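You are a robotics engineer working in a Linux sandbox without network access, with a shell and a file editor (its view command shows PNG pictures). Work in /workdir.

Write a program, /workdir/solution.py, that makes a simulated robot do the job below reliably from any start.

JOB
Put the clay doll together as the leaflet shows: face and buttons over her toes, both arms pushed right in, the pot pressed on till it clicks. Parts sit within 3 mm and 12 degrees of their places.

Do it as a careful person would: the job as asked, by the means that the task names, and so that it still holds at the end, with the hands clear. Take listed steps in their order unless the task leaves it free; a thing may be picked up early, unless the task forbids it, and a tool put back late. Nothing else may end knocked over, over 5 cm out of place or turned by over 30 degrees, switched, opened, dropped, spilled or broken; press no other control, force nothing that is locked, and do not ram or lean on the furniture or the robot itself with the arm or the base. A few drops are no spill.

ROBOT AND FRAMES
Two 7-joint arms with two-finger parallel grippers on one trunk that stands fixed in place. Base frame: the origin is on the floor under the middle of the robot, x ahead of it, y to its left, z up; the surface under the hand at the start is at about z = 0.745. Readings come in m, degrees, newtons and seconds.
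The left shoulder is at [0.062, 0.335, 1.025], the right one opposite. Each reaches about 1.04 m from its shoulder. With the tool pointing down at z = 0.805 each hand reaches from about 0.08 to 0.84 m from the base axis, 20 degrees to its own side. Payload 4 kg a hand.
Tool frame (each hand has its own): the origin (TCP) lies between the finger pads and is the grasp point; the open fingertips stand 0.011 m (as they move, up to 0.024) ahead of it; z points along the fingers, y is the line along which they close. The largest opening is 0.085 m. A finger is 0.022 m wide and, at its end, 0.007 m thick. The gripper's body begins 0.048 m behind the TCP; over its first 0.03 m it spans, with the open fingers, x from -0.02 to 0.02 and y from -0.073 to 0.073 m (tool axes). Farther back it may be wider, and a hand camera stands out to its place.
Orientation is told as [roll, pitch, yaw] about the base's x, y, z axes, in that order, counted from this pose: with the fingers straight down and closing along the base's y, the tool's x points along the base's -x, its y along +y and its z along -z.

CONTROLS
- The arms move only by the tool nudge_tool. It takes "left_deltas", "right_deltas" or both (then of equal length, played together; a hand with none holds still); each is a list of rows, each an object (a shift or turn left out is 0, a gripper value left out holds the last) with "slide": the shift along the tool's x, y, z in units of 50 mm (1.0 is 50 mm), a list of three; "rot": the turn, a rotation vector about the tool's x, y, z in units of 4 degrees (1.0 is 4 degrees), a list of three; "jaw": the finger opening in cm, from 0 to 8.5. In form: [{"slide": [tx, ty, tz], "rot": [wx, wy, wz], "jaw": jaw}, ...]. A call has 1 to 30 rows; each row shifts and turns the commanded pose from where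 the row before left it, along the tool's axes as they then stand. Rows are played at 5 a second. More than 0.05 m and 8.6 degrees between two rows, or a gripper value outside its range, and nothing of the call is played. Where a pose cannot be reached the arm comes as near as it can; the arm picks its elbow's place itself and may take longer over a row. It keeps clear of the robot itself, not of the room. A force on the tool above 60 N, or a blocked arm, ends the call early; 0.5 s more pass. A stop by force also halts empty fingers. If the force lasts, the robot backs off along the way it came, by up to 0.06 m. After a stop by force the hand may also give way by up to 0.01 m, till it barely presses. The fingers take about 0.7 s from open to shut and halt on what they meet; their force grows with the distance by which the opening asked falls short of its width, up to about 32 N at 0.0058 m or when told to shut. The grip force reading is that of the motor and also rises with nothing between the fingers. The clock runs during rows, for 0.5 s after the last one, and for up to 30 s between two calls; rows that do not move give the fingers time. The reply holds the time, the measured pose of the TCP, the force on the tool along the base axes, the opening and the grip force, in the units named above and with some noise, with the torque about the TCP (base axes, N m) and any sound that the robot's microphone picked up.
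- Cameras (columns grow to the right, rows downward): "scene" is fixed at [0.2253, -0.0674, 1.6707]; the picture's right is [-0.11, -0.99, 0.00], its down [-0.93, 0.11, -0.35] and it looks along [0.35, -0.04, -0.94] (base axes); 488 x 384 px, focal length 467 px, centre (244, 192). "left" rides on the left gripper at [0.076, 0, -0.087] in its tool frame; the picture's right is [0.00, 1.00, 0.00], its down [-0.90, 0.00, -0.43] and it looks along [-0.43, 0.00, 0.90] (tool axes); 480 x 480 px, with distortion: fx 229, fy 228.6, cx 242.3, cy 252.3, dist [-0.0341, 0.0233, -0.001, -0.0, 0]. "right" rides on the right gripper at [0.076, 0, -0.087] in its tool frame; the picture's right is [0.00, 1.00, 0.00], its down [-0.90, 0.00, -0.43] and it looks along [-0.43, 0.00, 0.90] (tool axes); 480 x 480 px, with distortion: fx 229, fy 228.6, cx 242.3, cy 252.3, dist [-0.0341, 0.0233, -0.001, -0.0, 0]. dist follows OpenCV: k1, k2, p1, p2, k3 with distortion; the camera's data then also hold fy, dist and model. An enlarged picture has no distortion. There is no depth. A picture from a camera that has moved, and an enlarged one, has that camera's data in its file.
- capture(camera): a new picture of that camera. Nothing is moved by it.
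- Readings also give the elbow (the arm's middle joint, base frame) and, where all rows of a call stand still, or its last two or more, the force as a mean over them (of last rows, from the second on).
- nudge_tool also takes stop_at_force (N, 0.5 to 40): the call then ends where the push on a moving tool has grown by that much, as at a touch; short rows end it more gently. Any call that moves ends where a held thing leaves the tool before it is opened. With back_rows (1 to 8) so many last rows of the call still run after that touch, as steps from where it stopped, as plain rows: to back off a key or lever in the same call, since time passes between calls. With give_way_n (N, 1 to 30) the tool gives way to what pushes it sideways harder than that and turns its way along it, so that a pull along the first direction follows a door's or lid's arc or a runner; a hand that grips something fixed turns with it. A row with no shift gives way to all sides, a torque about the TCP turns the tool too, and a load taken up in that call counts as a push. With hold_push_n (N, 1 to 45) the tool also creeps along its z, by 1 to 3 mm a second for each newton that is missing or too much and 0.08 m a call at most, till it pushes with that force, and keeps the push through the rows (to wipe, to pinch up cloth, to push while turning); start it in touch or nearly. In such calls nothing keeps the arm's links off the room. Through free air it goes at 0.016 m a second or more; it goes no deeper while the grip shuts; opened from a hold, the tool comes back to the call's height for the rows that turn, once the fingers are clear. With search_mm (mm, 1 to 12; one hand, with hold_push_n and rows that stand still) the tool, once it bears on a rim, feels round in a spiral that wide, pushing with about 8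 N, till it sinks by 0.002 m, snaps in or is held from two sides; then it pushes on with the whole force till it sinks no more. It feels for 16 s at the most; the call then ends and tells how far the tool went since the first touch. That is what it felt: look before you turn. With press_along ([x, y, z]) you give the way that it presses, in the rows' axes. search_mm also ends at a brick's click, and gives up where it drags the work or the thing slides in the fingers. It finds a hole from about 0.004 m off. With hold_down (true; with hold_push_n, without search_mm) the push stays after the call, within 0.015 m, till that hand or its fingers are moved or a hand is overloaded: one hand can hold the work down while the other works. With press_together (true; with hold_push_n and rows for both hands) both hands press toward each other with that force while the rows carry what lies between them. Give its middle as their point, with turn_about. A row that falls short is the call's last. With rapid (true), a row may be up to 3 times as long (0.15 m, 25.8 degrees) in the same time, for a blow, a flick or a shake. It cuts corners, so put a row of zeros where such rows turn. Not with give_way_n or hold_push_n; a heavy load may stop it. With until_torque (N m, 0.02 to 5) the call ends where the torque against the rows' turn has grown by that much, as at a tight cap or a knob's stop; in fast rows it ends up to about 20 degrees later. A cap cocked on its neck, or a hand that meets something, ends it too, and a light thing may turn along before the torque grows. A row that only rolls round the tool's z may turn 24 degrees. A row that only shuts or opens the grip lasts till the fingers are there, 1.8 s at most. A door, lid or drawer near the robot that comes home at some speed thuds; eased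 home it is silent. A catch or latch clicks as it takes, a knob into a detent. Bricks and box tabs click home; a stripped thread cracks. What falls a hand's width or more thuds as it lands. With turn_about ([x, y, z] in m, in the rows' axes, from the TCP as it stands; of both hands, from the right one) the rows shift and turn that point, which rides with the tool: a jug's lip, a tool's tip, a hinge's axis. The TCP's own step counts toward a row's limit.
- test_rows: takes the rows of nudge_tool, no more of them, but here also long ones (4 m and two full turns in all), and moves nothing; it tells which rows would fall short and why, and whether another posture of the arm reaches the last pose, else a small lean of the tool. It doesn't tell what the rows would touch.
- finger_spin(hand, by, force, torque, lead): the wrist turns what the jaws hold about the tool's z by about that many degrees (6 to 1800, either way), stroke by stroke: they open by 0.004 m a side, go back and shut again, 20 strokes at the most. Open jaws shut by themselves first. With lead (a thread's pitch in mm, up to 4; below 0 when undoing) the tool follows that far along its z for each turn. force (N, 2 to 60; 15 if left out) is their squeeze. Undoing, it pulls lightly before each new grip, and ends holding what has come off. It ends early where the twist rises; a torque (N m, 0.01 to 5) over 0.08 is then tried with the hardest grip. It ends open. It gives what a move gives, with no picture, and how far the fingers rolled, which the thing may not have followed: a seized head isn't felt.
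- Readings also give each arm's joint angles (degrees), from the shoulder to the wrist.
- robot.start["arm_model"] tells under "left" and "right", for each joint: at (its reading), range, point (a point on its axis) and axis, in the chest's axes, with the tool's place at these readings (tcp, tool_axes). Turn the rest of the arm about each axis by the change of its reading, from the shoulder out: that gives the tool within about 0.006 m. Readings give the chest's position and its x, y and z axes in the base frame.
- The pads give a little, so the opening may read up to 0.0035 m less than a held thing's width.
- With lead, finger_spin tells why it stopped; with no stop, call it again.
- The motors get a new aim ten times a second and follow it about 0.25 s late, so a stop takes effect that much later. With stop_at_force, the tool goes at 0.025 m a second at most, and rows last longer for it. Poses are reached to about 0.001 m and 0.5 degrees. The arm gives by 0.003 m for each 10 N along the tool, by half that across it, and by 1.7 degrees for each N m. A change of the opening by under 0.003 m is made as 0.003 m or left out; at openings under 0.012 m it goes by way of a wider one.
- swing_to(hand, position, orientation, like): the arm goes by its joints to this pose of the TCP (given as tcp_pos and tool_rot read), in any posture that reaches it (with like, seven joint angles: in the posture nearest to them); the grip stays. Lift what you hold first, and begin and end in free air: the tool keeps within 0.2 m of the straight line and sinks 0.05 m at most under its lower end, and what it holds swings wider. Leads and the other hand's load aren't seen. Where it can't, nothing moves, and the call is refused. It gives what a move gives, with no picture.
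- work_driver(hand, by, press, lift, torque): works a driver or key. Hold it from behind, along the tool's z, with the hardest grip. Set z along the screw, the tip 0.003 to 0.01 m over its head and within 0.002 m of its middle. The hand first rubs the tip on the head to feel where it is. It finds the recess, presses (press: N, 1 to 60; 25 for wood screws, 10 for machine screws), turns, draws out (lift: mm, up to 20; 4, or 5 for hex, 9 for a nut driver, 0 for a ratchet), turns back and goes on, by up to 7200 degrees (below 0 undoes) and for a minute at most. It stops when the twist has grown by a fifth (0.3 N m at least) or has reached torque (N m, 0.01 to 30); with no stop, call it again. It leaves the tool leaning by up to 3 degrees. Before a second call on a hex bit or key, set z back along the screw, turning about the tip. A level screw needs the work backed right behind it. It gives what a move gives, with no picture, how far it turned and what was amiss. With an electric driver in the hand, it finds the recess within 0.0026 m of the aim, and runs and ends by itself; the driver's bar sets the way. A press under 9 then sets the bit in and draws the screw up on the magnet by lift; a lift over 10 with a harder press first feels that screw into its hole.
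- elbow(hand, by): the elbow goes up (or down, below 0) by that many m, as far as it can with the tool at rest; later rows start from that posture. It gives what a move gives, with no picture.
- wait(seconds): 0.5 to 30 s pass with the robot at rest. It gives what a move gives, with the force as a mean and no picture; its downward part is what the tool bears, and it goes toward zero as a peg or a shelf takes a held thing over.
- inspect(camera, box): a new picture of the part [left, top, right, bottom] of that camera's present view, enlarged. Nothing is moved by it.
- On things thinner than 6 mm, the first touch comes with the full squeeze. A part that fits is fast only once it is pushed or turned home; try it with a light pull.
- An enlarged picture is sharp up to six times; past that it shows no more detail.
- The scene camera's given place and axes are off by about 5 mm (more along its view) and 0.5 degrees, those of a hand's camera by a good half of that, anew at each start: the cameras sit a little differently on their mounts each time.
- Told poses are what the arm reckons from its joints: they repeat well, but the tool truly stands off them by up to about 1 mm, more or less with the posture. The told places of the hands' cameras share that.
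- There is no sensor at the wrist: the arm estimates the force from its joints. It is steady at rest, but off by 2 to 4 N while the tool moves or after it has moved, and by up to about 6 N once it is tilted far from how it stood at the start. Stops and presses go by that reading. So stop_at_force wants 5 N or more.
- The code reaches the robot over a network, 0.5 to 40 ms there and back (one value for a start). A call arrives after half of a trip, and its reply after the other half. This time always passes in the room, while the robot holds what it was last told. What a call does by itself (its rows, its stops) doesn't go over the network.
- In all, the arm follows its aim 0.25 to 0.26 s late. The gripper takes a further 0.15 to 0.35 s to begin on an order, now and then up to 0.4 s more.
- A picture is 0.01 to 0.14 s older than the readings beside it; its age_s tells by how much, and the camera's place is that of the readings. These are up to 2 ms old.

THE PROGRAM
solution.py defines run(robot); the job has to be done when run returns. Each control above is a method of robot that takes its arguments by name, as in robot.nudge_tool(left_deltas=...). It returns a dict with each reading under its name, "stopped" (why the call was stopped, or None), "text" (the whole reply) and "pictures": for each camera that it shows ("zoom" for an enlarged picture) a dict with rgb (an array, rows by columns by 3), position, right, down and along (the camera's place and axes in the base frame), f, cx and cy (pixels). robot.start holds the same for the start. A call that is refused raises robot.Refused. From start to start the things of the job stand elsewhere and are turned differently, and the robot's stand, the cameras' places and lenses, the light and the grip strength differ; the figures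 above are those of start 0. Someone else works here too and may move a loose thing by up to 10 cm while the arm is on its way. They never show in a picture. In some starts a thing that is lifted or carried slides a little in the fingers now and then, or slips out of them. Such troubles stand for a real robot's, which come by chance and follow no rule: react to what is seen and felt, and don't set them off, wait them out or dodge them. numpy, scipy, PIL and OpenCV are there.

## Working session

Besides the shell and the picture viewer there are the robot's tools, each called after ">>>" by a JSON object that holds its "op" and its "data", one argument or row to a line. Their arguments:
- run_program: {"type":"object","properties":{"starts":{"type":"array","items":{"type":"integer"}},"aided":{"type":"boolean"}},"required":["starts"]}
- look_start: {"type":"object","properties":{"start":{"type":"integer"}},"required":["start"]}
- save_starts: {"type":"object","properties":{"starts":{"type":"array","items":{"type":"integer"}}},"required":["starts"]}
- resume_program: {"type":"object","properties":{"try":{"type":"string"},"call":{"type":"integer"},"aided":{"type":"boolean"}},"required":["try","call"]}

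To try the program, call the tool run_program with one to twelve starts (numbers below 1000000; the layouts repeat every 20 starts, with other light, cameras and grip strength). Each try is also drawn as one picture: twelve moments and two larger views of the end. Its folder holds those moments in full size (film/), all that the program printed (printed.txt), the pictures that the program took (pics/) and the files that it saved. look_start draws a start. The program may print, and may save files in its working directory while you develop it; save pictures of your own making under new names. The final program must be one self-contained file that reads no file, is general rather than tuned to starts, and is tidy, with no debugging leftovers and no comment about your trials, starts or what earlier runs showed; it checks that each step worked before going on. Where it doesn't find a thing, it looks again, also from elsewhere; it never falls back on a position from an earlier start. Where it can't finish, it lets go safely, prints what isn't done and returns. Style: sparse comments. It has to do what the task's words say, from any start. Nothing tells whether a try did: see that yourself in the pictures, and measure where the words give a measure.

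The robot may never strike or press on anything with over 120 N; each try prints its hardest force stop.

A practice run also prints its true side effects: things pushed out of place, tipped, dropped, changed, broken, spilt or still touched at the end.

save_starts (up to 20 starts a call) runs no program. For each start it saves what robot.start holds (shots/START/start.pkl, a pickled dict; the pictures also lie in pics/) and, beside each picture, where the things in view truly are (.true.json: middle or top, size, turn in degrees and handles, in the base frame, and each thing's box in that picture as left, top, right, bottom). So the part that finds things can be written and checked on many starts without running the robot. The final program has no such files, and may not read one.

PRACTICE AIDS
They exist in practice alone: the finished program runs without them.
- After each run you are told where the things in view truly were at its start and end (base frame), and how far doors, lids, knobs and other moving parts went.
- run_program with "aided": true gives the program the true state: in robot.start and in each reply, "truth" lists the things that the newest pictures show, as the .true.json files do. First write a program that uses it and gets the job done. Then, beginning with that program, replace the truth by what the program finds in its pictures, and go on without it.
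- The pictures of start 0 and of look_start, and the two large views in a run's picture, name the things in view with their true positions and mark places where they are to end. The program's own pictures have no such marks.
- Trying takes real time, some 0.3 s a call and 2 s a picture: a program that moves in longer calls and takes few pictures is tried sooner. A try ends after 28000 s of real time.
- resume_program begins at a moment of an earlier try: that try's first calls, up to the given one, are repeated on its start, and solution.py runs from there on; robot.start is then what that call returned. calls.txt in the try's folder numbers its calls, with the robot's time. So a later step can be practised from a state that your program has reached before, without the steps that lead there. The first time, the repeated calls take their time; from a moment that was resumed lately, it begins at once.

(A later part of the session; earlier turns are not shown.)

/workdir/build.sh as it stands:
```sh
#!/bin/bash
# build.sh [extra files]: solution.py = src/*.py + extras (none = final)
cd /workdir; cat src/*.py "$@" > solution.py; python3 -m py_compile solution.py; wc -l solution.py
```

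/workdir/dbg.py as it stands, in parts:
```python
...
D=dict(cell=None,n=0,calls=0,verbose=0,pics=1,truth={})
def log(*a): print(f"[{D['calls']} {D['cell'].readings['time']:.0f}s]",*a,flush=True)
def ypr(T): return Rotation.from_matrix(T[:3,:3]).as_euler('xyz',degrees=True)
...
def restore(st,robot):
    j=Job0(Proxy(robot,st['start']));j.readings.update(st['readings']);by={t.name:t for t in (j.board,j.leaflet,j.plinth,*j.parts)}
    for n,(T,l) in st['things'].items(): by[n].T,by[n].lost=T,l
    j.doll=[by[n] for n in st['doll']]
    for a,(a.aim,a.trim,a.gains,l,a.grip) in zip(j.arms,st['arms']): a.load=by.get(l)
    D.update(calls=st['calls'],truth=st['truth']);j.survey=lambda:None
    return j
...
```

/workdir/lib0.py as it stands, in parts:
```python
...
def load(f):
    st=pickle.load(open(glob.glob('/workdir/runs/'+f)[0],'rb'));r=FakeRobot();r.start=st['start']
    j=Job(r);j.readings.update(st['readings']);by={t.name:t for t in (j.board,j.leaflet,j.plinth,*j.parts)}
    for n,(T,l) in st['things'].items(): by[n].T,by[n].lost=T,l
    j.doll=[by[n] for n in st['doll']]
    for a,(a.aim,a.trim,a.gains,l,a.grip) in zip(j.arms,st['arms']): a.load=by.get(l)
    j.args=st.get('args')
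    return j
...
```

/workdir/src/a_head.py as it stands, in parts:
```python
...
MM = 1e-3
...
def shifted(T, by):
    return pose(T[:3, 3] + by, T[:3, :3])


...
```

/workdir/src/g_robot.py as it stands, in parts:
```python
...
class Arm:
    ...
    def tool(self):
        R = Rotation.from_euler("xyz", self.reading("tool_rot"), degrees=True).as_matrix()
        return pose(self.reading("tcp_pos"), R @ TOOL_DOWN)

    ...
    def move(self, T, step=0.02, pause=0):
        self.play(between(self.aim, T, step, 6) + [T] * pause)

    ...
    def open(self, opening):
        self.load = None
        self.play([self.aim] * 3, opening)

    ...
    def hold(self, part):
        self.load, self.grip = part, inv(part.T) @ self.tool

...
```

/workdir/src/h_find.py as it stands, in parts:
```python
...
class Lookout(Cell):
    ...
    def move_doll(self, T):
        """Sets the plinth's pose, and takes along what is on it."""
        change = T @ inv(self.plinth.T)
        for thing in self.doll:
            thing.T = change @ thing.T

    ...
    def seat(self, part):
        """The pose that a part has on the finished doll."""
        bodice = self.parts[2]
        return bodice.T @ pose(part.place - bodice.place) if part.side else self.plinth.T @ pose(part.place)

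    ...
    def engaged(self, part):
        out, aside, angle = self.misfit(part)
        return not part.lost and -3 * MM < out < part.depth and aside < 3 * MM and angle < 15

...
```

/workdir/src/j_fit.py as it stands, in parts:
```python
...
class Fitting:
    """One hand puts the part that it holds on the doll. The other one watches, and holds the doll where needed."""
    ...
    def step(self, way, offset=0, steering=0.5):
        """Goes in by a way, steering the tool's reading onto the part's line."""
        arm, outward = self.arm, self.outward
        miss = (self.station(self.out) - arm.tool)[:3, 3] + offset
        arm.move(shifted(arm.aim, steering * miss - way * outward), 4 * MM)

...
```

```bash
cd /workdir && ./lg 021_start4 517 770 "travel" | cut -c1-200
```

```text
[522 785s] present 0.78 0.35 raised arm [578.19 -222.08 802.42] [-1.89 -0.02 -0.13] d[0.2 -1.08 -0.73] yaw 0.0 tilt 2
[524 787s] present 0.82 0.40 raised arm [578.12 -221.84 802.92] [-1.87 -0.04 -0.13] d[0.12 -0.85 -0.22] yaw 0.0 tilt 2
[529 793s] shut 0.0136 [-0.6 0.3 -2.7]
[540 801s] present 0.83 0.50 raised arm [578.71 -206.54 804.95] [0.8 0.41 0.26] d[-0.12 -0.8 1.11] yaw 1.0 tilt 1
[546 813s] present 0.82 0.93 plinth [527.78 -36.53 753.3] [0.04 0.06 0.37] d[-0.14 -1.59 -1.7] yaw 1.0 tilt 0
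[554 821s] present 0.73 0.67 raised arm [530.2 54.75 846.31] [-0.17 0.3 0.42] d[0.3 -0.05 -0.64] yaw 1.0 tilt 1
[554 821s] present 0.75 0.67 raised arm [530.14 54.49 846.39] [-0.36 0.27 0.16] d[0.25 -0.22 -0.57] yaw 1.0 tilt 1
[554 821s] REL [2.05 72.22 -1.62] [-0.17 -0.15 0.43] doll 0.5 d[-0.05 0.52 -0.44] yaw 1.0 tilt 0
[560 828s] present 0.78 0.60 raised arm [526.97 -3.46 848.71] [0.29 1.66 1.17] d[-0.37 -0.47 -0.19] yaw 1.0 tilt 1
[560 828s] present 0.79 0.61 raised arm [526.99 -3.54 848.61] [0.25 1.6 1.02] d[-0.36 -0.53 -0.3] yaw 1.0 tilt 1
[560 828s] REL [-0.76 14.21 0.49] [0.41 1.19 1.1] doll 0.5 d[-0.06 0.42 -0.55] yaw 1.0 tilt 0
[564 832s] present 0.74 0.62 raised arm [528.06 -2.81 848.32] [-0. 0.5 0.32] d[0.26 0.3 -0.61] yaw 0.0 tilt 1
[564 832s] present 0.74 0.63 raised arm [528.07 -2.83 848.35] [0. 0.54 0.26] d[0.29 0.28 -0.57] yaw 0.0 tilt 1
[564 832s] REL [0.14 14.89 0.19] [0.17 0.17 0.53] doll 0.4 d[0.04 0.45 -0.49] yaw 1.0 tilt 0
[568 837s] out 13.0 push 0.7 miss [-0.7 0. 0.2] 0.5 F [0.3 3.3 -3.2] bod [0.55 0.23 0.49] t0 rel [0. 36. 33.] H [-1.3 0.6 -1.9]
[569 838s] out 12.6 push 0.4 miss [0.4 -0. 0.3] 0.5 F [0.2 3. -2.9] bod [0.55 0.23 0.49] t0 rel [0. 35. 33.] H [-1.4 0.6 -1.9]
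[570 839s] out 11.6 push 0.7 miss [0.1 -0. 0.1] 0.5 F [0.2 3.3 -3.] bod [0.55 0.23 0.49] t0 rel [0. 34. 33.] H [-1.4 0.6 -1.8]
[571 840s] out 10.6 push 0.8 miss [-0.1 0. 0.1] 0.5 F [0.5 3.4 -2.9] bod [0.55 0.23 0.49] t0 rel [0. 33. 33.] H [-1.3 0.5 -1.9]
[572 840s] out 9.7 push 1.0 miss [-0.2 0. 0.1] 0.5 F [0.7 3.6 -3.4] bod [0.55 -0.77 0.49] t0 rel [0. 33. 33.] H [-1.3 0.4 -1.9]
[573 841s] out 8.8 push 2.4 miss [0.4 -0. 0.1] 0.5 F [-0.4 5. -2.3] bod [0.55 -1.77 0.49] t0 rel [1. 34. 33.] H [-1.4 0.6 -1.8]
[585 866s] braced 0.0236 [-0.9 2.2 -0.2] [0.4 3. -2.8]
[586 867s] out 8.2 push 3.2 miss [0.8 -0. 0.2] 0.4 F [0.2 5.8 -2.4] bod [0.55 -1.77 0.49] t0 rel [1. 33. 33.] H [-1.2 1.4 -0.2]
[588 868s] out 8.1 push 5.0 miss [0.7 -0. 0.3] 0.3 F [0.3 7.6 -2.4] bod [1.35 -2.67 0.49] t0 rel [0. 34. 33.] H [-1.9 -0.5 -0.7]
[590 870s] out 7.5 push 7.0 miss [0.8 -0. 0.1] 0.3 F [0. 9.6 -2.1] bod [1.25 -2.67 0.49] t0 rel [0. 33. 33.] H [-1.3 -1.4 -0.5]
[592 871s] out 7.5 push 8.6 miss [0.8 -0. 0.1] 0.3 F [-0.1 11.2 -1.7] bod [1.05 -2.57 0.49] t0 rel [0. 33. 33.] H [-2.1 -3.3 0.1]
[594 873s] out 7.5 push 10.4 miss [0.8 -0. 0.2] 0.3 F [0. 13. -1.6] bod [0.95 -2.37 0.49] t0 rel [1. 33. 33.] H [-2.3 -5.4 1.4]
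[596 874s] out 7.2 push 13.1 miss [0.9 -0. 0.4] 0.4 F [-0.3 15.7 -0.6] bod [1.75 -2.27 0.49] t0 rel [0. 32. 33.] H [-2.5 -7.2 1.3]
[598 876s] out 5.7 push 13.3 miss [0.6 -0. 0.1] 0.4 F [-1. 15.9 -0.2] bod [1.25 -2.07 0.49] t0 rel [0. 31. 33.] H [-3.1 -8.5 1.]
[600 877s] out 5.1 push 15.0 miss [0.7 -0. 0.1] 0.4 F [-0.8 17.6 -0.8] bod [1.25 -2.37 0.49] t0 rel [0. 31. 33.] H [-2.7 -11.3 1.3]
[602 879s] out 4.4 push 16.1 miss [0.7 -0. -0.2] 0.6 F [-0.8 18.7 0.3] bod [1.05 -2.27 0.49] t0 rel [1. 31. 33.] H [-3.5 -13.5 2.5]
[604 880s] out 4.2 push 17.6 miss [0.7 -0. -0.1] 0.7 F [-0.1 20.2 -0.5] bod [0.95 -2.27 0.49] t0 rel [1. 31. 33.] H [-3.4 -13. 1.8]
[606 882s] out 3.7 push 18.5 miss [0.9 -0. -0.2] 0.7 F [-0.8 21.1 -0.4] bod [0.85 -2.17 0.49] t0 rel [1. 31. 32.] H [-3.1 -14.6 2.]
[608 883s] out 2.2 push 18.8 miss [0.8 -0. -0.7] 0.8 F [0. 21.4 -0.6] bod [1.65 -2.17 0.49] t0 rel [1. 32. 32.] H [-3.6 -16.1 2.4]
[610 884s] out 1.5 push 20.3 miss [0.8 -0. -0.9] 0.9 F [0.1 22.9 -1.3] bod [1.35 -2.37 0.49] t0 rel [1. 32. 32.] H [-4.4 -17.9 2.5]
[612 886s] out 0.9 push 20.9 miss [0.9 -0. -1.] 0.9 F [-0.1 23.5 -1.] bod [1.25 -1.57 0.49] t0 rel [1. 31. 32.] H [-4.3 -19.4 3.]
[614 887s] out -0.3 push 22.5 miss [1. -0. -1.1] 1.0 F [0. 25.1 -0.7] bod [1.05 -1.97 0.49] t0 rel [1. 31. 32.] H [-4.6 -21.4 3.6]
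[616 889s] out -0.5 push 24.4 miss [1. -0. -1.] 1.1 F [-0.5 27. 0.] bod [1.75 -2.07 0.49] t0 rel [1. 31. 32.] H [-4.6 -21.6 3.7]
[618 890s] out -3.7 push 22.0 miss [1. -0. -1.4] 1.0 F [0.5 24.6 -2.] bod [1.55 -1.17 0.49] t0 rel [1. 31. 32.] H [-5. -23.2 4.5]
[620 892s] out -4.7 push 24.6 miss [1. -0. -1.5] 1.2 F [0.5 27.2 -1.1] bod [1.55 -2.07 0.49] t0 rel [1. 31. 32.] H [-5.1 -23.7 3.9]
[622 894s] out -2.4 push 16.7 miss [0.8 -0. -0.4] 1.0 F [2. 19.3 -1.9] bod [1.35 -0.07 1.49] t0 rel [1. 31. 32.] H [-3.3 -21. 5.5]
[624 895s] out -3.1 push 10.0 miss [0.1 -0. -0.7] 0.7 F [2.2 12.6 -2.6] bod [0.35 -1.07 1.49] t0 rel [1. 31. 32.] H [-1.7 -13.5 3.6]
[626 896s] out -2.9 push 5.9 miss [-0.2 -0. -0.6] 0.7 F [2.9 8.5 -4.2] bod [0.05 -0.87 1.49] t0 rel [1. 31. 32.] H [-0.4 -9.6 3.6]
[628 898s] out -4.1 push 3.7 miss [0.5 -0. -0.7] 0.6 F [3. 6.3 -3.8] bod [0.95 -2.07 1.49] t0 rel [1. 31. 32.] H [-0.2 -7.4 2.7]
[630 899s] out -4.3 push 2.5 miss [0.3 -0. -0.8] 0.5 F [2.8 5.1 -3.9] bod [1.25 -2.17 1.49] t0 rel [0. 31. 32.] H [0. -5.7 2.6]
[632 901s] out -4.7 push 2.1 miss [0.5 -0. -0.9] 0.5 F [2.6 4.7 -3.6] bod [0.75 -2.27 1.49] t0 rel [1. 31. 32.] H [0.8 -4.4 2.]
[643 926s] present 0.81 0.92 plinth [529.31 -33.96 753.01] [0.04 0.05 -0.47] d[-0.62 -2.02 -1.99] yaw 0.0 tilt 0
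[644 926s] present 0.89 0.79 raised arm [528.84 -12.31 846.64] [-6.26 0.76 -1.16] d[-1.63 -2.29 -2.11] yaw -1.0 tilt 7
[644 926s] SEAT raised arm False [4.87 0.7 6.11]
[644 926s] TROUBLE in put_on : the raised arm isn't home
Trying again: the raised arm isn't home.
[647 954s] GRASP raised arm left az -91 tilt 66 axis [-1. -0. -0.] centre in tool [28.89 0. 5.25]
[650 959s] present 0.86 0.73 raised arm [530.63 -10.7 847.61] [-6.2 0.39 0.68] d[-0.3 -0.7 -1.14] yaw -1.0 tilt 7
[652 961s] present 0.87 0.72 raised arm [530.81 -10.39 847.92] [-6.17 0.29 1.04] d[-0.22 -0.4 -0.82] yaw -1.0 tilt 7
[657 967s] shut 0.0136 [-0.7 1.9 -1.7]
[660 969s] present 0.88 0.77 raised arm [530.35 -10.19 848.27] [-6.5 0.16 0.32] d[0.37 -0.05 -0.52] yaw 0.0 tilt 7
[669 985s] braced 0.0245 [-1.3 1.7 0.1] [-0.9 1.7 -1.3]
[670 986s] out 6.6 push 1.0 miss [0.7 -0. -1.1] 6.6 F [-1.7 3.4 -1.3] bod [2.21 0.7 1.97] t0 rel [0. 31. 32.] H [0. 1. 0.2]
[672 987s] out 7.0 push 3.5 miss [0.2 -0. -1.1] 6.5 F [-2.4 5.9 -1.6] bod [0.91 1.2 1.97] t0 rel [0. 31. 32.] H [0.6 -0.3 -0.5]
[674 989s] out 7.1 push 5.4 miss [0.5 -0. -1.1] 6.5 F [-2.2 7.8 -1.5] bod [1.91 1.3 1.97] t0 rel [0. 31. 32.] H [-0.1 -3.3 0.5]
[676 990s] out 6.8 push 8.4 miss [0.4 -0. -0.9] 6.4 F [-2.9 10.8 -0.6] bod [1.51 1.5 1.97] t0 rel [0. 31. 32.] H [-0.1 -4. 0.6]
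[678 992s] out 6.8 push 10.2 miss [0.5 -0. -0.9] 6.4 F [-3.1 12.7 -0.5] bod [1.41 1.6 1.97] t0 rel [0. 31. 32.] H [-0.6 -6.5 1.3]
[680 993s] out 6.2 push 12.6 miss [0.9 -0. -0.5] 6.5 F [-3. 15.1 0.] bod [1.91 0.7 1.97] t1 rel [0. 31. 32.] H [-1.1 -8.5 2.1]
[682 994s] out 6.2 push 14.7 miss [0.9 -0. -0.5] 6.5 F [-3. 17.2 1.2] bod [1.41 0.9 1.97] t1 rel [1. 31. 32.] H [-0.9 -9.7 1.8]
[684 996s] out 5.8 push 16.7 miss [1. -0. -0.3] 6.5 F [-3.1 19.2 2.] bod [1.21 1.1 1.97] t1 rel [1. 30. 33.] H [-0.9 -10.7 2.5]
[686 997s] out 5.1 push 18.6 miss [1.4 -0. -0.3] 6.5 F [-2.9 21.1 1.9] bod [1.91 0.7 1.97] t1 rel [1. 30. 33.] H [-0.7 -13. 2.1]
[688 999s] out 4.6 push 19.0 miss [1.3 -0. -0.] 6.5 F [-2.8 21.5 1.7] bod [1.71 0.2 2.97] t1 rel [1. 30. 32.] H [-0.8 -13.9 2.6]
[690 1000s] out 3.9 push 20.7 miss [1.2 -0. 0.1] 6.5 F [-2.9 23.2 2.] bod [1.21 0.3 2.97] t1 rel [2. 30. 32.] H [-0.5 -15.7 2.6]
[692 1002s] out 2.0 push 20.6 miss [1.4 -0. -0.4] 6.5 F [-2.2 23. 1.2] bod [1.91 -0.1 2.97] t1 rel [1. 30. 32.] H [-1. -16.6 3.2]
[694 1003s] out 0.3 push 20.9 miss [1.3 -0. -0.7] 6.4 F [-1.8 23.3 -0.3] bod [1.81 -0.6 1.97] t1 rel [1. 30. 33.] H [-0.8 -17.3 3.]
[696 1005s] out -0.9 push 21.6 miss [1.6 -0. -1.] 6.4 F [-2. 24. -0.2] bod [1.81 -0.9 1.97] t1 rel [1. 31. 33.] H [-0.8 -17.5 3.4]
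[698 1006s] out -1.5 push 24.2 miss [1.8 -0. -1.] 6.4 F [-2.3 26.6 0.7] bod [1.71 -1.5 1.97] t1 rel [1. 30. 33.] H [-1.4 -19.6 4.4]
[700 1008s] out -0.1 push 13.2 miss [1. -0. -0.9] 6.4 F [0.5 15.6 -1.2] bod [1.31 0.5 1.97] t1 rel [1. 30. 33.] H [-1.3 -17.3 2.1]
[702 1009s] out -0.5 push 8.1 miss [1. -0. -0.8] 6.5 F [0.5 10.5 -1.7] bod [1.51 0.5 1.97] t1 rel [1. 30. 33.] H [0.8 -9.6 0.]
[704 1011s] out -1.2 push 4.1 miss [1.3 -0. -0.8] 6.5 F [0.8 6.5 -1.] bod [1.11 -0.5 1.97] t1 rel [1. 30. 33.] H [1.2 -5.5 0.1]
[706 1012s] out -1.3 push 2.4 miss [0.9 -0. -0.3] 6.6 F [0.9 4.8 -1.2] bod [0.71 -0.9 2.97] t1 rel [1. 30. 32.] H [1.3 -2.8 -0.4]
[708 1014s] out -1.4 push 2.4 miss [1.1 -0. -0.5] 6.6 F [0.5 4.8 -1.6] bod [1.11 -0.4 2.97] t1 rel [1. 29. 32.] H [1.4 -2.4 -0.5]
[710 1015s] out -1.5 push 2.1 miss [1.2 -0. -0.6] 6.6 F [0.6 4.5 -1.8] bod [1.11 -0.5 1.97] t1 rel [1. 29. 33.] H [0.8 -1.6 -0.7]
[721 1040s] present 0.83 0.94 plinth [529.77 -31.26 753.01] [0.04 0.05 2.2] d[-1.16 -2.32 -1.99] yaw 3.0 tilt 0
[722 1040s] present 0.88 0.75 raised arm [528.99 -10.38 846.99] [-5.87 0.29 -1.31] d[-1.68 -2.53 -1.7] yaw -1.0 tilt 6
[722 1040s] SEAT raised arm False [4.13 0.27 6.36]
[722 1040s] TROUBLE in put_on : the raised arm isn't home
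Trying again: the raised arm isn't home.
[725 1067s] GRASP raised arm left az -92 tilt 42 axis [-1. -0. -0.] centre in tool [23.12 0. -1.28]
[728 1072s] present 0.80 0.37 raised arm [531.04 -8.24 847.28] [-5.74 0.27 -1.43] d[0.38 -0.45 -1.4] yaw -1.0 tilt 6
[730 1074s] present 0.76 0.41 raised arm [531.4 -7.93 847.95] [-5.56 0.38 -0.5] d[0.65 -0.23 -0.69] yaw -1.0 tilt 6
[735 1080s] shut 0.0136 [0.4 2.1 -3.3]
[738 1082s] present 0.85 0.51 raised arm [531.16 -8.12 849.14] [-5.81 0.44 0.05] d[0.35 -0.29 0.46] yaw 0.0 tilt 6
[744 1094s] present 0.90 0.92 plinth [530.5 -31.27 753.63] [0.04 0.05 2.38] d[-0.43 -2.33 -1.37] yaw 3.0 tilt 0
[750 1096s] ABSENT 0.23 0.20 raised arm [526.12 60. 845.86] [-1.06 4.04 -0.48] d[-0.93 -8.41 0.75] yaw 1.0 tilt 20
[750 1096s] ABSENT 0.23 0.18 raised arm [525.47 59.98 846.58] [-1.05 4.04 -0.57] d[-1.56 -8.43 1.47] yaw 1.0 tilt 20
[750 1096s] TROUBLE in measure : the raised arm has slid in the fingers
Trying again: the raised arm has slid in the fingers.
[752 1099s] ABSENT 0.11 0.29 raised arm [527.37 60.42 848.09] [-0.14 0.34 1.81] d[-1.67 -8.41 3.15] yaw 1.0 tilt 20
[760 1119s] ABSENT 0.28 0.60 raised arm [443.34 38.54 997.31] [53.28 -38.86 -154.23] d[-5.59 -12.45 -24.27] yaw 0.0 tilt 16
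[760 1119s] >>> PUT_DOWN
[761 1126s] ! nudge_tool {'stopped': 'stopped in row 13 (left hand): the held thing left the tool; the commanded pose is now the measured one'}
[761 1126s] TROUBLE in play : the raised arm slipped out of the fingers
Trying again: the raised arm slipped out of the fingers.
[768 1146s] ABSENT 0.07 0.75 plinth [533.72 -28.53 755.58] [0.04 0.05 3.2] d[-3.2 32.41 52.58] yaw 135.0 tilt 99
[768 1146s] TROUBLE in check_seat : the doll isn't where it was
Trying again: the doll isn't where it was.
[768 1146s] >>> FIND_DOLL
```

```bash
cd /workdir && ./lg 021_start6 514 760 "travel|present" | cut -c1-150 | awk '!/out/ || NR%1==0' | sed -E 's/miss.*F \[/F[/; s/bod.* t/t/' ; echo; ./lg 021_start2 518 650 "travel|present" | sed -E 's/miss.*F \[/F[/; s/bod.* t/t/'
```

```text
[526 788s] shut 0.0135 [0.8 0.2 0.5]
[550 813s] REL [4.7 73.54 -2.11] [-0.01 -0.28 0.18] doll 1.7 d[-0.2 0.15 -0.15] yaw 2.0 tilt 0
[556 821s] REL [-0.62 13.62 -0.19] [0.32 0.36 0.7] doll 1.7 d[-0.22 0.16 -0.11] yaw 2.0 tilt 0
[560 825s] REL [0.2 13.89 0.84] [-0.14 0.15 0.34] doll 1.6 d[-0.23 0.32 0.1] yaw 2.0 tilt 0
[564 830s] out 13.0 push 0.9 F[0. 1.7 0.] t0 rel [0. 36. 33.] H [1.1 -0.8 0.4]
[565 831s] out 12.2 push 0.7 F[0.4 1.6 -0.2] t0 rel [0. 35. 34.] H [1.1 -0.8 0.4]
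[566 832s] out 10.6 push 0.1 F[1.4 1. 0.8] t0 rel [0. 34. 33.] H [1.1 -0.8 0.4]
[567 832s] out 10.1 push 0.3 F[1.3 1.2 1.6] t0 rel [0. 33. 33.] H [1.1 -0.8 0.4]
[568 833s] out 9.3 push 1.2 F[1. 2.1 1.3] t0 rel [-1. 33. 33.] H [1.1 -0.8 0.4]
[569 834s] out 7.8 push 0.9 F[1.3 1.8 1.9] t1 rel [0. 33. 34.] H [1.1 -0.8 0.3]
[580 855s] braced 0.0235 [2.1 -0.1 -0.6] [-0.2 1.8 -0.1]
[581 856s] out 7.7 push 3.9 F[-1.2 4.7 0.1] t0 rel [0. 33. 33.] H [1.5 -1.3 0.]
[583 858s] out 7.7 push 5.3 F[-1.7 6.1 0.8] t0 rel [0. 33. 33.] H [1.5 -2.8 0.3]
[585 859s] out 7.4 push 7.5 F[-2. 8.3 1.4] t0 rel [0. 32. 33.] H [1.6 -3.6 -0.1]
[587 861s] out 7.8 push 9.6 F[-2. 10.4 1.7] t0 rel [1. 33. 33.] H [1.5 -6. 0.4]
[589 862s] out 7.7 push 11.3 F[-2.9 12.1 1.9] t0 rel [1. 32. 33.] H [1.6 -7.6 0.8]
[591 864s] out 7.4 push 13.3 F[-2.7 14.1 2.4] t0 rel [0. 32. 33.] H [1.5 -9.1 1.1]
[593 865s] out 6.7 push 16.4 F[-3.4 17.2 3.4] t0 rel [1. 33. 33.] H [1.6 -10.9 1.6]
[595 866s] out 6.4 push 18.0 F[-3.9 18.8 3.8] t0 rel [0. 32. 33.] H [1.6 -12.8 2.]
[597 868s] out 6.5 push 18.9 F[-3.7 19.7 3.1] t0 rel [0. 32. 33.] H [1.5 -15. 2.]
[599 869s] out 4.2 push 17.8 F[-2.8 18.6 3.] t0 rel [0. 29. 33.] H [1. -15.2 2.2]
[601 871s] out 3.4 push 19.7 F[-2.7 20.5 3.4] t0 rel [0. 28. 33.] H [1.1 -16.8 2.5]
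[603 872s] out 2.7 push 23.1 F[-3.6 23.9 4.4] t0 rel [0. 28. 33.] H [-0.1 -19.1 3.4]
[605 874s] out 2.4 push 22.5 F[-2.8 23.3 3.8] t0 rel [0. 28. 33.] H [-0.2 -19.2 3.1]
[607 875s] out 0.3 push 22.1 F[-3.8 22.9 4.2] t0 rel [0. 25. 33.] H [-0.3 -21.5 3.8]
[609 877s] out -1.2 push 22.2 F[-4. 23. 4.6] t0 rel [0. 24. 33.] H [-0.4 -22.9 4.3]
[611 878s] out -1.6 push 24.6 F[-3.8 25.4 5.2] t0 rel [0. 24. 33.] H [-0.2 -23. 3.9]
[613 880s] out -1.6 push 26.4 F[-4.8 27.2 5.7] t0 rel [0. 24. 33.] H [-0.4 -24.6 4.5]
[615 881s] out -1.6 push 28.1 F[-4.6 28.9 6.1] t0 rel [0. 24. 33.] H [-0.5 -26.1 4.7]
[617 883s] out -0.1 push 17.2 F[-0.8 18. 2.8] t0 rel [0. 25. 33.] H [-0.1 -24.5 5.2]
[619 884s] out -0.4 push 10.3 F[-0.6 11.1 1.6] t0 rel [0. 24. 34.] H [2. -16.8 4.4]
[621 886s] out -0.4 push 6.1 F[-0.7 6.9 0.8] t0 rel [0. 24. 33.] H [2. -11.9 3.7]
[623 887s] out -0.9 push 3.5 F[-0.1 4.3 0.7] t0 rel [0. 25. 33.] H [2.2 -8.7 3.1]
[625 889s] out -1.6 push 2.4 F[0.1 3.3 1.2] t0 rel [0. 24. 34.] H [2.1 -7.1 2.1]
[627 890s] out -1.1 push 1.4 F[0.3 2.3 0.8] t0 rel [0. 24. 33.] H [1.9 -6.4 2.2]
[639 915s] SEAT raised arm True [0.33 0.24 1.32]
[639 915s] === SAVED raised arm
[639 915s] GRASP lowered arm right az 90 tilt 38 axis [1. 0. 0.] centre in tool [1.03 -6.7 31.74]
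[651 940s] shut 0.0135 [0.6 -1.3 -1.1]
[675 965s] REL [-5.65 -67.6 -1.53] [0.59 0.48 -0.29] doll 1.3 d[0.61 -1.03 -0.89] yaw 1.0 tilt 0
[681 972s] REL [-0.36 -14.01 -1.3] [-0.56 0.44 -0.11] doll 1.3 d[0.54 -1.13 -0.76] yaw 1.0 tilt 0
[685 978s] out 12.9 push 0.5 F[-1.2 0.4 -1.] t0 rel [-5. -35. -8.] H [1.1 -0.5 1.6]
[686 979s] out 11.9 push 0.4 F[-0.8 0.5 -0.6] t0 rel [-6. -34. -9.] H [1.1 -0.6 1.6]
[687 979s] out 10.8 push 0.3 F[-0.6 0.6 -0.4] t0 rel [-6. -33. -9.] H [1.1 -0.5 1.7]
[688 980s] out 9.9 push 1.4 F[-0.7 -0.5 -0.2] t0 rel [-5. -32. -8.] H [1.2 -0.5 1.7]
[689 981s] out 9.5 push 2.4 F[-0.7 -1.5 -0.1] t0 rel [-5. -32. -8.] H [1.3 -0.4 1.6]
[690 982s] out 8.4 push 2.7 F[-0.7 -1.8 0.2] t1 rel [-6. -32. -8.] H [1.1 -0.6 1.6]
[702 1006s] braced 0.0235 [5. 1.6 1.8] [-1.5 -1.2 -0.1]
[703 1007s] out 7.8 push 3.3 F[-2. -2.4 0.2] t0 rel [-6. -32. -8.] H [5. 1.7 1.6]
[705 1008s] out 7.8 push 6.3 F[-2.3 -5.4 0.9] t0 rel [-6. -32. -8.] H [4.6 3.7 2.6]
[707 1010s] out 7.8 push 7.8 F[-2.2 -6.9 1.1] t0 rel [-6. -32. -8.] H [3.6 5.7 3.]
[709 1011s] out 7.7 push 9.4 F[-2.2 -8.5 1.2] t0 rel [-6. -32. -8.] H [3.2 7. 3.5]
[711 1013s] out 7.9 push 12.6 F[-3.4 -11.8 2.1] t0 rel [-6. -32. -8.] H [3.2 9.9 3.9]
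[713 1014s] out 7.7 push 13.5 F[-3.6 -12.7 2.1] t0 rel [-6. -31. -8.] H [3.2 10.1 3.7]
[715 1016s] out 7.3 push 15.1 F[-3.6 -14.3 2.3] t0 rel [-6. -31. -8.] H [3. 11.8 4.1]
[717 1017s] out 2.0 push 12.1 F[-2.3 -11.2 2.3] t0 rel [-6. -26. -8.] H [2.6 12. 4.1]
[719 1019s] out -0.0 push 11.8 F[-2.6 -10.9 2.1] t0 rel [-7. -24. -8.] H [2.4 13.4 4.6]
[721 1020s] out -1.3 push 13.0 F[-2.9 -12.1 2.1] t0 rel [-7. -23. -8.] H [1.7 15.1 5.]
[723 1022s] out -1.4 push 14.5 F[-3.3 -13.7 2.4] t0 rel [-7. -23. -8.] H [0.6 17.2 5.3]
[725 1023s] out -1.6 push 17.0 F[-3.2 -16.2 2.6] t0 rel [-7. -23. -8.] H [1.4 18.1 5.4]
[727 1024s] out -1.5 push 18.3 F[-3.1 -17.5 2.5] t0 rel [-7. -23. -8.] H [0.6 19.5 4.4]
[729 1026s] out -1.5 push 21.8 F[-4.3 -21. 3.7] t0 rel [-7. -23. -8.] H [0.6 21.5 4.7]
[731 1027s] out -1.7 push 23.2 F[-4.5 -22.4 4.] t1 rel [-7. -23. -8.] H [0.7 21.5 4.7]
[733 1029s] out -0.4 push 14.8 F[-2.1 -13.9 2.5] t0 rel [-7. -22. -8.] H [0. 21.6 6.3]
[735 1030s] out -0.9 push 9.0 F[-1.1 -8.1 1.8] t1 rel [-7. -22. -8.] H [2.5 13.3 5.2]
[737 1032s] out -0.8 push 5.5 F[-1.7 -4.6 0.4] t0 rel [-7. -22. -8.] H [4.1 8.7 5.2]
[739 1033s] out -1.3 push 4.1 F[-0.7 -3.2 0.3] t1 rel [-7. -22. -8.] H [4.4 5.4 4.4]
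[741 1035s] out -1.0 push 2.7 F[-0.6 -1.7 1.3] t0 rel [-7. -23. -8.] H [4.9 4.8 4.3]
[754 1062s] SEAT lowered arm True [0.66 0.24 2.52]
[754 1062s] === SAVED lowered arm
The doll is together.

[528 801s] shut 0.0134 [-1.3 0. 2.3]
[553 828s] REL [-1. 76.17 -1.2] [0.53 0.61 0.55] doll -0.6 d[-1.3 -0.37 -0.43] yaw 0.0 tilt 0
[559 835s] REL [-0.36 14.02 -0.49] [0.1 0.42 0.13] doll -0.5 d[-1.33 -0.37 -0.47] yaw 0.0 tilt 0
[563 840s] out 13.0 push 0.4 F[2.1 -0.4 1.3] t0 rel [0. 36. 33.] H [-1.8 -0.4 0.6]
[564 841s] out 11.9 push 0.3 F[1.8 -0.5 2.2] t0 rel [1. 35. 33.] H [-1.8 -0.5 0.7]
[565 842s] out 10.9 push -0.1 F[1.9 -0.9 1.6] t0 rel [0. 34. 34.] H [-1.7 -0.4 0.6]
[566 843s] out 10.1 push 0.7 F[2.4 -0.1 2.7] t0 rel [0. 33. 33.] H [-1.8 -0.4 0.7]
[567 843s] out 9.2 push 1.1 F[1.6 0.3 2.1] t0 rel [0. 33. 33.] H [-1.8 -0.4 0.7]
[568 844s] out 9.1 push 2.2 F[1.9 1.4 3.6] t0 rel [0. 33. 33.] H [-1.8 -0.4 0.7]
[569 845s] out 8.6 push 2.8 F[2.1 2. 4.3] t0 rel [0. 33. 33.] H [-1.8 -0.4 0.7]
[582 871s] braced 0.0237 [-2.6 -0.4 0.6] [3.8 0.6 3.]
[583 872s] out 7.9 push 2.9 F[4.1 2.1 2.7] t0 rel [0. 33. 33.] H [-2.8 -0.9 0.7]
[585 873s] out 7.7 push 4.9 F[2.4 4.1 2.4] t0 rel [1. 33. 33.] H [-1.6 -2.7 2.5]
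[587 874s] out 7.4 push 6.5 F[2.7 5.7 2.5] t0 rel [1. 33. 33.] H [-1.6 -4.1 2.7]
[589 876s] out 7.4 push 8.0 F[2.8 7.2 2.1] t0 rel [0. 33. 33.] H [-2.3 -5.6 3.]
[591 877s] out 6.3 push 10.0 F[2. 9.2 2.3] t0 rel [0. 33. 33.] H [-2.5 -7.3 3.5]
[593 879s] out 5.8 push 11.6 F[1.7 10.8 3.4] t0 rel [1. 32. 33.] H [-2.4 -8.2 3.7]
[595 880s] out 5.6 push 12.5 F[1.6 11.7 3.9] t0 rel [0. 32. 33.] H [-3.1 -9.8 4.]
[597 882s] out 5.3 push 13.7 F[1.8 12.9 3.1] t0 rel [0. 32. 33.] H [-3.2 -11.1 4.3]
[599 883s] out 4.4 push 14.1 F[1.9 13.3 4.1] t0 rel [0. 31. 33.] H [-3.1 -11.1 4.4]
[601 884s] out 4.4 push 14.7 F[1.9 13.9 3.2] t0 rel [1. 31. 33.] H [-3. -12.4 4.5]
[603 886s] out 3.8 push 16.5 F[2. 15.7 3.5] t0 rel [0. 31. 33.] H [-4.3 -14.2 4.9]
[605 887s] out 2.7 push 17.1 F[1. 16.3 3.8] t1 rel [1. 32. 32.] H [-3.6 -15.2 4.5]
[607 889s] out 1.6 push 16.7 F[1.5 15.9 3.3] t0 rel [0. 31. 32.] H [-3. -15.4 4.]
[609 890s] out 0.7 push 17.8 F[1.9 17. 2.5] t0 rel [1. 31. 32.] H [-3.6 -17. 4.4]
[611 892s] out -0.3 push 18.2 F[2.1 17.4 2.1] t0 rel [0. 32. 32.] H [-4.8 -18.8 5.8]
[613 893s] out -1.1 push 20.7 F[0.8 19.9 2.8] t0 rel [1. 31. 32.] H [-3.8 -19.1 6.]
[615 894s] out -1.1 push 21.6 F[1.9 20.8 2.6] t1 rel [0. 31. 32.] H [-4.8 -21.4 6.4]
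[617 896s] out -5.0 push 19.7 F[3.5 18.9 1.] t0 rel [0. 31. 32.] H [-4.5 -22.3 5.9]
[619 897s] out -5.8 push 21.8 F[2.6 21. 1.7] t0 rel [0. 32. 32.] H [-4.4 -23. 5.9]
[621 899s] out -6.1 push 24.0 F[2.6 23.2 2.3] t1 rel [0. 31. 32.] H [-4.3 -23.1 5.7]
[623 900s] out -4.4 push 15.6 F[5.3 14.8 0.6] t0 rel [0. 31. 31.] H [-3.9 -21.8 4.4]
[625 902s] out -4.5 push 9.6 F[6.4 8.8 -0.2] t0 rel [0. 32. 32.] H [-2.6 -15.8 4.7]
[627 904s] out -5.6 push 6.5 F[6. 5.7 -0.5] t0 rel [0. 32. 32.] H [-1.4 -12.2 3.4]
[629 905s] out -5.2 push 4.0 F[6.1 3.2 -0.9] t0 rel [0. 31. 32.] H [-1.5 -9. 2.7]
[631 906s] out -5.5 push 2.6 F[6.4 1.8 -0.3] t1 rel [0. 31. 32.] H [-0.4 -6.4 1.8]
[633 908s] out -5.9 push 2.9 F[6.4 2.1 -0.2] t1 rel [0. 31. 32.] H [-0.2 -6.1 1.5]
[635 909s] out -5.5 push 1.0 F[6.1 0.2 -1.] t1 rel [0. 31. 32.] H [-0.2 -5. 1.7]
[649 937s] SEAT raised arm False [4.85 1.02 6.94]
[649 937s] TROUBLE in put_on : the raised arm isn't home
Trying again: the raised arm isn't home.
[650 962s] GRASP raised arm left az -91 tilt 67 axis [-1. -0. -0.] centre in tool [28.89 0. 5.25]
```

```bash
cd /workdir && cat src/d_shapes.py | sed -n 1,149p; grep GRASP runs/021*/log.txt | grep arm
```

```text
# Sizes are in mm. A part's origin is the middle of its underside (an arm's: the root of its peg); she faces -x.
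HOLE = 3.3
BOARD = np.array([125, 270, 10]) * MM
FAR = 25 * MM
SOCKET = np.array([0, 16.5, 21.75])
SEATS = {"skirt": (50, 125), "bodice": (50, 205), "necklace": (-55, 125), "belt": (-55, 205),
         "head": (-55, -120), "pad": (-55, -205), "pot": (50, -120)}
ROD_SHOULDER, ROD_TIP, PEG = 153 * MM, 160 * MM, 10 * MM


def make_plinth():
    disc = lathe([(0, 0), (38, 0), (40, 1.5), (40, 11.1), (38.1, 14), (0, 14)], 48)
    rod = lathe([(-3, 14), (-3, 152.2), (-2.15, 153), (2.15, 153), (2.15, 159), (1.1, 160), (0, 160)], 16)
    toes = [(ball((-33.7, y, 15.6), (4.8, 4.6, 4.3), 16), "skin") for y in (-7, 7)]
    return Mesh((disc, "green"), (rod, "wood"), *toes)


def make_skirt():
    wall = smooth([(28.2, 0), (28.1, 10), (26.7, 20), (23.7, 30), (19.5, 40), (13.6, 50)], 13)
    grid = lathe([(-HOLE, 50), (-HOLE, 0), *wall, (-HOLE, 50)], 72)
    pleats = np.cos(12 * np.arctan2(grid[2, :, 1], grid[2, :, 0])) * smooth([0.8, 0.3, 0], 13)[:, None]
    grid[2:-1, :, :2] *= 1 + (pleats / wall[:, :1])[..., None]
    return Mesh((grid, ["dark"] + ["blue"] * 14))


def make_ring(radius, height, colour, trim):
    wall = [(radius - 1.5, 0), (radius, 1.5), (radius, height - 1.5), (radius - 1.5, height)]
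    return Mesh((lathe([(-HOLE, height), (-HOLE, 0), *wall, (-HOLE, height)]), ["dark"] + [colour] * 5), *trim)


def make_bodice():
    wall = [*smooth([(13.75, 0), (15.55, 9), (16.6, 18), (16.85, 24.9)], 8), (13.05, 32)]
    grid = lathe([(-HOLE, 32), (-HOLE, 0), *wall, (-HOLE, 32)])
    grid[2:-1, :, 0] *= 0.77
    socket = lathe([(-2.83, SOCKET[1]), (0, SOCKET[1] + 1)], 4)
    sockets = [(socket @ turn(EX, a).T + SOCKET[2] * EZ, "dark") for a in (-90, 90)]
    buttons = [(ball((-x, 0, 6 + 6 * k), 1.6), "gold") for k, x in enumerate((11.6, 12.05, 12, 11.65))]
    return Mesh((grid, ["dark"] + ["crimson"] * 10), *sockets, *buttons)


def make_head():
    flat = np.arccos(17 / 19.25)
    a = np.linspace(np.pi - flat, flat, 15)
    girth = 19.05 * np.sin(a) - 0.6 * (a < 0.9)
    skull = lathe([(-HOLE, 34), (-HOLE, 0), *zip(girth, 17 + 19.25 * np.cos(a)), (-HOLE, 34)])
    ring = lathe([(1, 0)], 48)[0]
    hairline = np.interp(np.degrees(np.arccos(-ring[:, 0])), [0, 30, 60, 82.5, 105, 180], [42, 57, 79, 116, 119, 135])
    a = np.radians(np.linspace(hairline, 30.3, 12))[..., None]
    hair = 19.8 * np.sin(a) * ring + (16.7 + 19.1 * np.cos(a)) * EZ
    pearls = [(ball([19.1, 0, 14] + 8.2 * turn(EX, 22.5 * k) @ EY, 1.4, 8), "white") for k in range(16)]
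    return Mesh((skull, ["dark"] + ["skin"] * 16), (hair, "black"), (ball((21.5, 0, 14), 7.35, 20), "black"), *pearls)


def make_pot():
    belly = smooth([(7.9, 0), (13.4, 5), (14.85, 11), (13.15, 17), (8.85, 21.35)], 11)
    profile = [(0, 8), (2.4, 8), (2.4, 0), *belly, (10.65, 25), (8.35, 25), (0, 25)]
    return Mesh((lathe(profile), ["dark"] * 2 + ["ochre"] * 13 + ["skin"]))


def make_arm(side, knots, bangle):
    line, fine = smooth(knots, 14), smooth(knots, 201)
    along = turn(EX, -90 * side).T
    sleeve = lathe([(0, 0), (5.1, 0), (6.5, 2.5), (6.9, 6), (6.05, 9), (3.5, 12), (0, 12.8)], 24) @ along
    peg = lathe([(0, -10), (-1.6, -10), (-2.5, -9), (-2.5, 0)], 4) @ along
    return Mesh((sleeve, "crimson"), (peg, "wood"), (tube(line, np.linspace(4.3, 3.65, 14)), "skin"),
                (tube(fine[list(bangle)], [4.4, 4.4]), "gold"), (ball(line[-1], 4.4, 16), "skin"))


def make_board():
    rings = [(125, 270, -10), (125, 270, 0), (119, 264, 0), (0, 0, 0)]
    slab = np.array([[(x, y, z), (-x, y, z), (-x, -y, z), (x, -y, z)] for x, y, z in rings], float)
    seat = lathe([(8, 0), (8, 8), (2, 8), (2, 17), (0, 17)], 20)
    seats = [(seat + (*spot, 0), "wood") for spot in SEATS.values()]
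    return Mesh((slab, ["wood", "wood", "purple"]), (block((41, -213, 0), (59, -187, 56.6)), "wood"), *seats)


def make_leaflet():
    """Origin: the middle of its foot."""
    return Mesh((block((0, -210, 0), (3, 210, 297)) @ turn(EY, 28).T + 2 * EZ, "white"))


def make_finger():
    """Origin: the middle of the pad's end; y points out of the grip."""
    a = np.radians(np.linspace(0, 90, 5))
    side = np.vstack([[10.9, 0, -37.3], np.stack([6.2 + 4.7 * np.cos(a), 0 * a, 4.7 * (np.sin(a) - 1)], 1)])
    rim = np.vstack([side * [-1, 1, 1], side[::-1]])
    middle = 0 * rim + rim.mean(0)
    return Mesh((np.array([middle, rim, rim + 6.6 * EY, middle + 6.6 * EY]), "black"))


def fingertip(opening):
    """How far the fingers' ends stand ahead of the TCP."""
    return np.sqrt(0.0575 ** 2 - (opening / 2 - 0.0056) ** 2) - 0.0331


class Gripper:
    """The hand at one opening, as prisms with rounded corners in the tool's frame. The pads come first."""

    def __init__(self, opening):
        w, t = opening / MM / 2, fingertip(opening) / MM
        pad = [((-11, w, t - 37.3), (11, w + 6.6, t), 1, 0)]
        finger = [((-8, w + 6.6, t - 45), (8, w + 13.5, t - 5), 1, 0), ((-15, w - 1, -48), (15, w + 35, t - 38), 1, 0),
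                  ((-20, w / 2 + 3.5, -48), (20, w + 14, t - 42), 1, 0)]
        body = [((-20, -74, -80), (20, 74, -47), 1, 0), ((-20, -64, -100), (20, 64, -80), 1, 0),
                ((-39, -39, -135), (39, 39, -95), 2, 39), ((-48, -48, -260), (48, 48, -135), 2, 48),
                ((-68, -68, -365), (68, 68, -260), 2, 68), ((-54, -22, -122), (-28, 22, -81), 1, 0),
                ((62, -17, -120), (102, 17, -80), 1, 12), ((30, -8, -135), (75, 8, -105), 1, 0),
                ((30, -48, -170), (75, 48, -138), 1, 0)]

        def both(boxes):
            return boxes + [((a[0], -b[1], a[2]), (b[0], -a[1], b[2]), axis, r) for a, b, axis, r in boxes]

        low, high, axes, radii = zip(*both(pad), *both(finger), *body)
        low, high = np.array(low) * MM, np.array(high) * MM
        self.along, self.radii = np.eye(3)[list(axes)], np.array(radii) * MM
        self.middles, self.halves = (low + high) / 2, (high - low) / 2 - (1 - self.along) * self.radii[:, None]
        self.margins = np.repeat([0.3, 1, 3, 5], [2, 2, 4, len(body)]) * MM
        pieces = []
        a = np.radians([1, 45, 89] + np.arange(0, 360, 90)[:, None]).reshape(-1, 1)
        for middle, half, along, radius in zip(self.middles, self.halves, self.along, self.radii):
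            out = np.cos(a) * EX + np.sin(a) * np.cross(along, EX)
            ring = (half * np.sign(out) + radius * out)[::1 if radius else 3]
            ends = [0 * ring - half * along, ring - half * along, ring + half * along, 0 * ring + half * along]
            pieces.append(((middle + np.array(ends)) / MM, "black"))
        self.mesh = Mesh(*pieces)
        self.cloud = np.vstack([Mesh(*pieces[:4]).cloud(3 * MM), Mesh(*pieces[4:]).cloud(14 * MM)])

    def room(self, points):
        """How far the points, in the tool's frame, stay outside of the hand and its margins; FAR at the most."""
        x, y, z = np.abs(points[:, 0]), np.abs(points[:, 1]), points[:, 2]
        points = points[(z < 0.025 + FAR) & (y < 0.08 + FAR) & (x < np.where(z < -0.05, 0.105, 0.025) + FAR)]
        d = np.abs(points[:, None] - self.middles) - self.halves
        along, sideways = (np.einsum("npk,pk->np", d, axis) for axis in (self.along, 1 - self.along - EX))
        return (outside(outside(d[..., 0], sideways) - self.radii, along) - self.margins).min(initial=FAR)


def outside(a, b):
    """The signed distance from a corner region, given those from its two sides."""
    return np.where((a > 0) & (b > 0), np.sqrt(a * a + b * b), np.maximum(a, b))


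@lru_cache(None)
def gripper_in_mm(opening):
    return Gripper(opening * MM)


def gripper(opening):
    return gripper_in_mm(round(opening / MM))
runs/021_start2/log.txt:[517 761s] GRASP raised arm left az -90 tilt 38 axis [-1. -0. -0.] centre in tool [23.12  0.   -1.28]
runs/021_start2/log.txt:[650 962s] GRASP raised arm left az -91 tilt 67 axis [-1. -0. -0.] centre in tool [28.89  0.    5.25]
runs/021_start2/log.txt:[735 1082s] GRASP raised arm left az -91 tilt 66 axis [-1. -0. -0.] centre in tool [28.89  0.    5.25]
runs/021_start4/log.txt:[516 755s] GRASP raised arm left az -90 tilt 38 axis [-1. -0. -0.] centre in tool [23.12  0.   -1.28]
runs/021_start4/log.txt:[647 954s] GRASP raised arm left az -91 tilt 66 axis [-1. -0. -0.] centre in tool [28.89  0.    5.25]
runs/021_start4/log.txt:[725 1067s] GRASP raised arm left az -92 tilt 42 axis [-1. -0. -0.] centre in tool [23.12  0.   -1.28]
runs/021_start6/log.txt:[513 752s] GRASP raised arm left az -90 tilt 38 axis [-1. -0. -0.] centre in tool [23.12  0.   -1.28]
runs/021_start6/log.txt:[639 915s] GRASP lowered arm right az 90 tilt 38 axis [1. 0. 0.] centre in tool [ 1.03 -6.7  31.74]
```

```bash
cd /workdir
sed -n 583,588p runs/021_start4/calls.txt | cut -c1-200
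cat > exp.py <<'E'

def run0(robot):
    st=pickle.load(open('/workdir/runs/021_start4/state_516.pkl','rb'));j=restore(st,robot);j.readings.update(robot.start);D['calls']=585
    for t in robot.start.get('truth') or []: D['truth'][t['name']]=t
    a,h=j.arms;p=j.parts[7]
    for x in j.arms: x.aim=x.tool
    j.move_doll(shifted(j.plinth.T,np.array([0.5,-1.5,0])*MM))
    p.T=shifted(j.seat(p),np.array([0.6,8.4,0.15])*MM);a.hold(p);a.free_force=np.array([0.2,2.6,-3.])
    f=Fitting(j,a);f.braced=True
    def close_in(way,off=0,steer=0.6):
        before=h.tool
        f.step(way,off,steer)
        h.move(shifted(h.aim,0.6*way*f.outward))
        j.move_doll(shifted(j.plinth.T,(h.tool-before)[:3,3]*[1,1,0]))
        t=D['truth'][p.name];log('      tilt',t['tilt'],'yaw',t['yaw']+90,D['truth']['doll bodice']['yaw']+90,'h',h.tool[:3,3]*1000,ypr(h.tool),a.opening)
    for k in range(22):
        close_in(1.5*MM)
        if f.out<-2*MM: break
E
./build.sh dbg.py exp.py
```

```text
583 863.5 s nudge_tool
584 864.4 s nudge_tool
585 866.4 s nudge_tool
586 867.1 s nudge_tool
587 867.8 s nudge_tool
588 868.5 s nudge_tool
1953 solution.py
```

>>> {"op": "resume_program", "data": {
  "try": "021_start4",
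  "call": 585,
  "aided": true
}}

```text
start 4: the program ran to its end; ended at 890 s after 32 calls; force stops 0; side effects: dl bodice is still touched; dl arm up is still touched; picture: runs/022_start4/film.png
truly, at the start (base frame, m): doll skirt middle [0.578, 0.09, 0.788], turned -90.0 degrees; doll belt middle [0.473, 0.17, 0.767], turned -90.0 degrees; doll bodice middle [0.578, 0.17, 0.779], turned -90.0 degrees; doll necklace middle [0.473, 0.09, 0.766], turned -90.0 degrees; doll head middle [0.635, -0.11, 0.772], turned 95.0 degrees; head pad middle [0.473, -0.24, 0.766], turned -90.0 degrees; raised arm middle [0.578, -0.214, 0.83], turned -90.0 degrees; lowered arm middle [0.57, -0.253, 0.789], turned -90.0 degrees; doll pot middle [0.514, -0.132, 0.767], turned -101.0 degrees; doll plinth middle [0.528, -0.035, 0.835], turned -90.0 degrees; orange t-shirt middle [0.671, 0.404, 0.777], its own corners (two of the hem, then the upper outer ends) [[0.592, 0.4, 0.746], [0.664, 0.408, 0.746], [0.72, 0.306, 0.746], [0.616, 0.481, 0.746]], the middle of its top edge [0.755, 0.382, 0.75], 20% lying open; doll board middle [0.528, -0.035, 0.778], turned -90.0 degrees; doll leaflet middle [0.801, 0.031, 0.878], turned -95.0 degrees
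truly, at the end (base frame, m): doll skirt middle [0.531, -0.035, 0.794], turned -91.0 degrees; doll belt middle [0.531, -0.035, 0.823], turned -91.0 degrees; doll bodice middle [0.531, -0.035, 0.843], turned -91.0 degrees; doll necklace middle [0.531, -0.036, 0.863], turned -91.0 degrees; doll head middle [0.536, -0.035, 0.883], turned -91.0 degrees; head pad middle [0.531, -0.035, 0.903], turned -91.0 degrees; raised arm middle [0.531, -0.002, 0.875], turned -90.0 degrees; doll pot middle [0.531, -0.035, 0.92], turned -108.0 degrees; doll plinth middle [0.53, -0.035, 0.835], turned -91.0 degrees; doll board middle [0.528, -0.035, 0.778], turned -90.0 degrees; doll leaflet middle [0.801, 0.031, 0.878], turned -95.0 degrees; orange t-shirt middle [0.671, 0.404, 0.777], its own corners (two of the hem, then the upper outer ends) [[0.592, 0.4, 0.746], [0.664, 0.408, 0.746], [0.72, 0.306, 0.746], [0.616, 0.481, 0.746]], the middle of its top edge [0.755, 0.382, 0.75], 20% lying open
 129s
```

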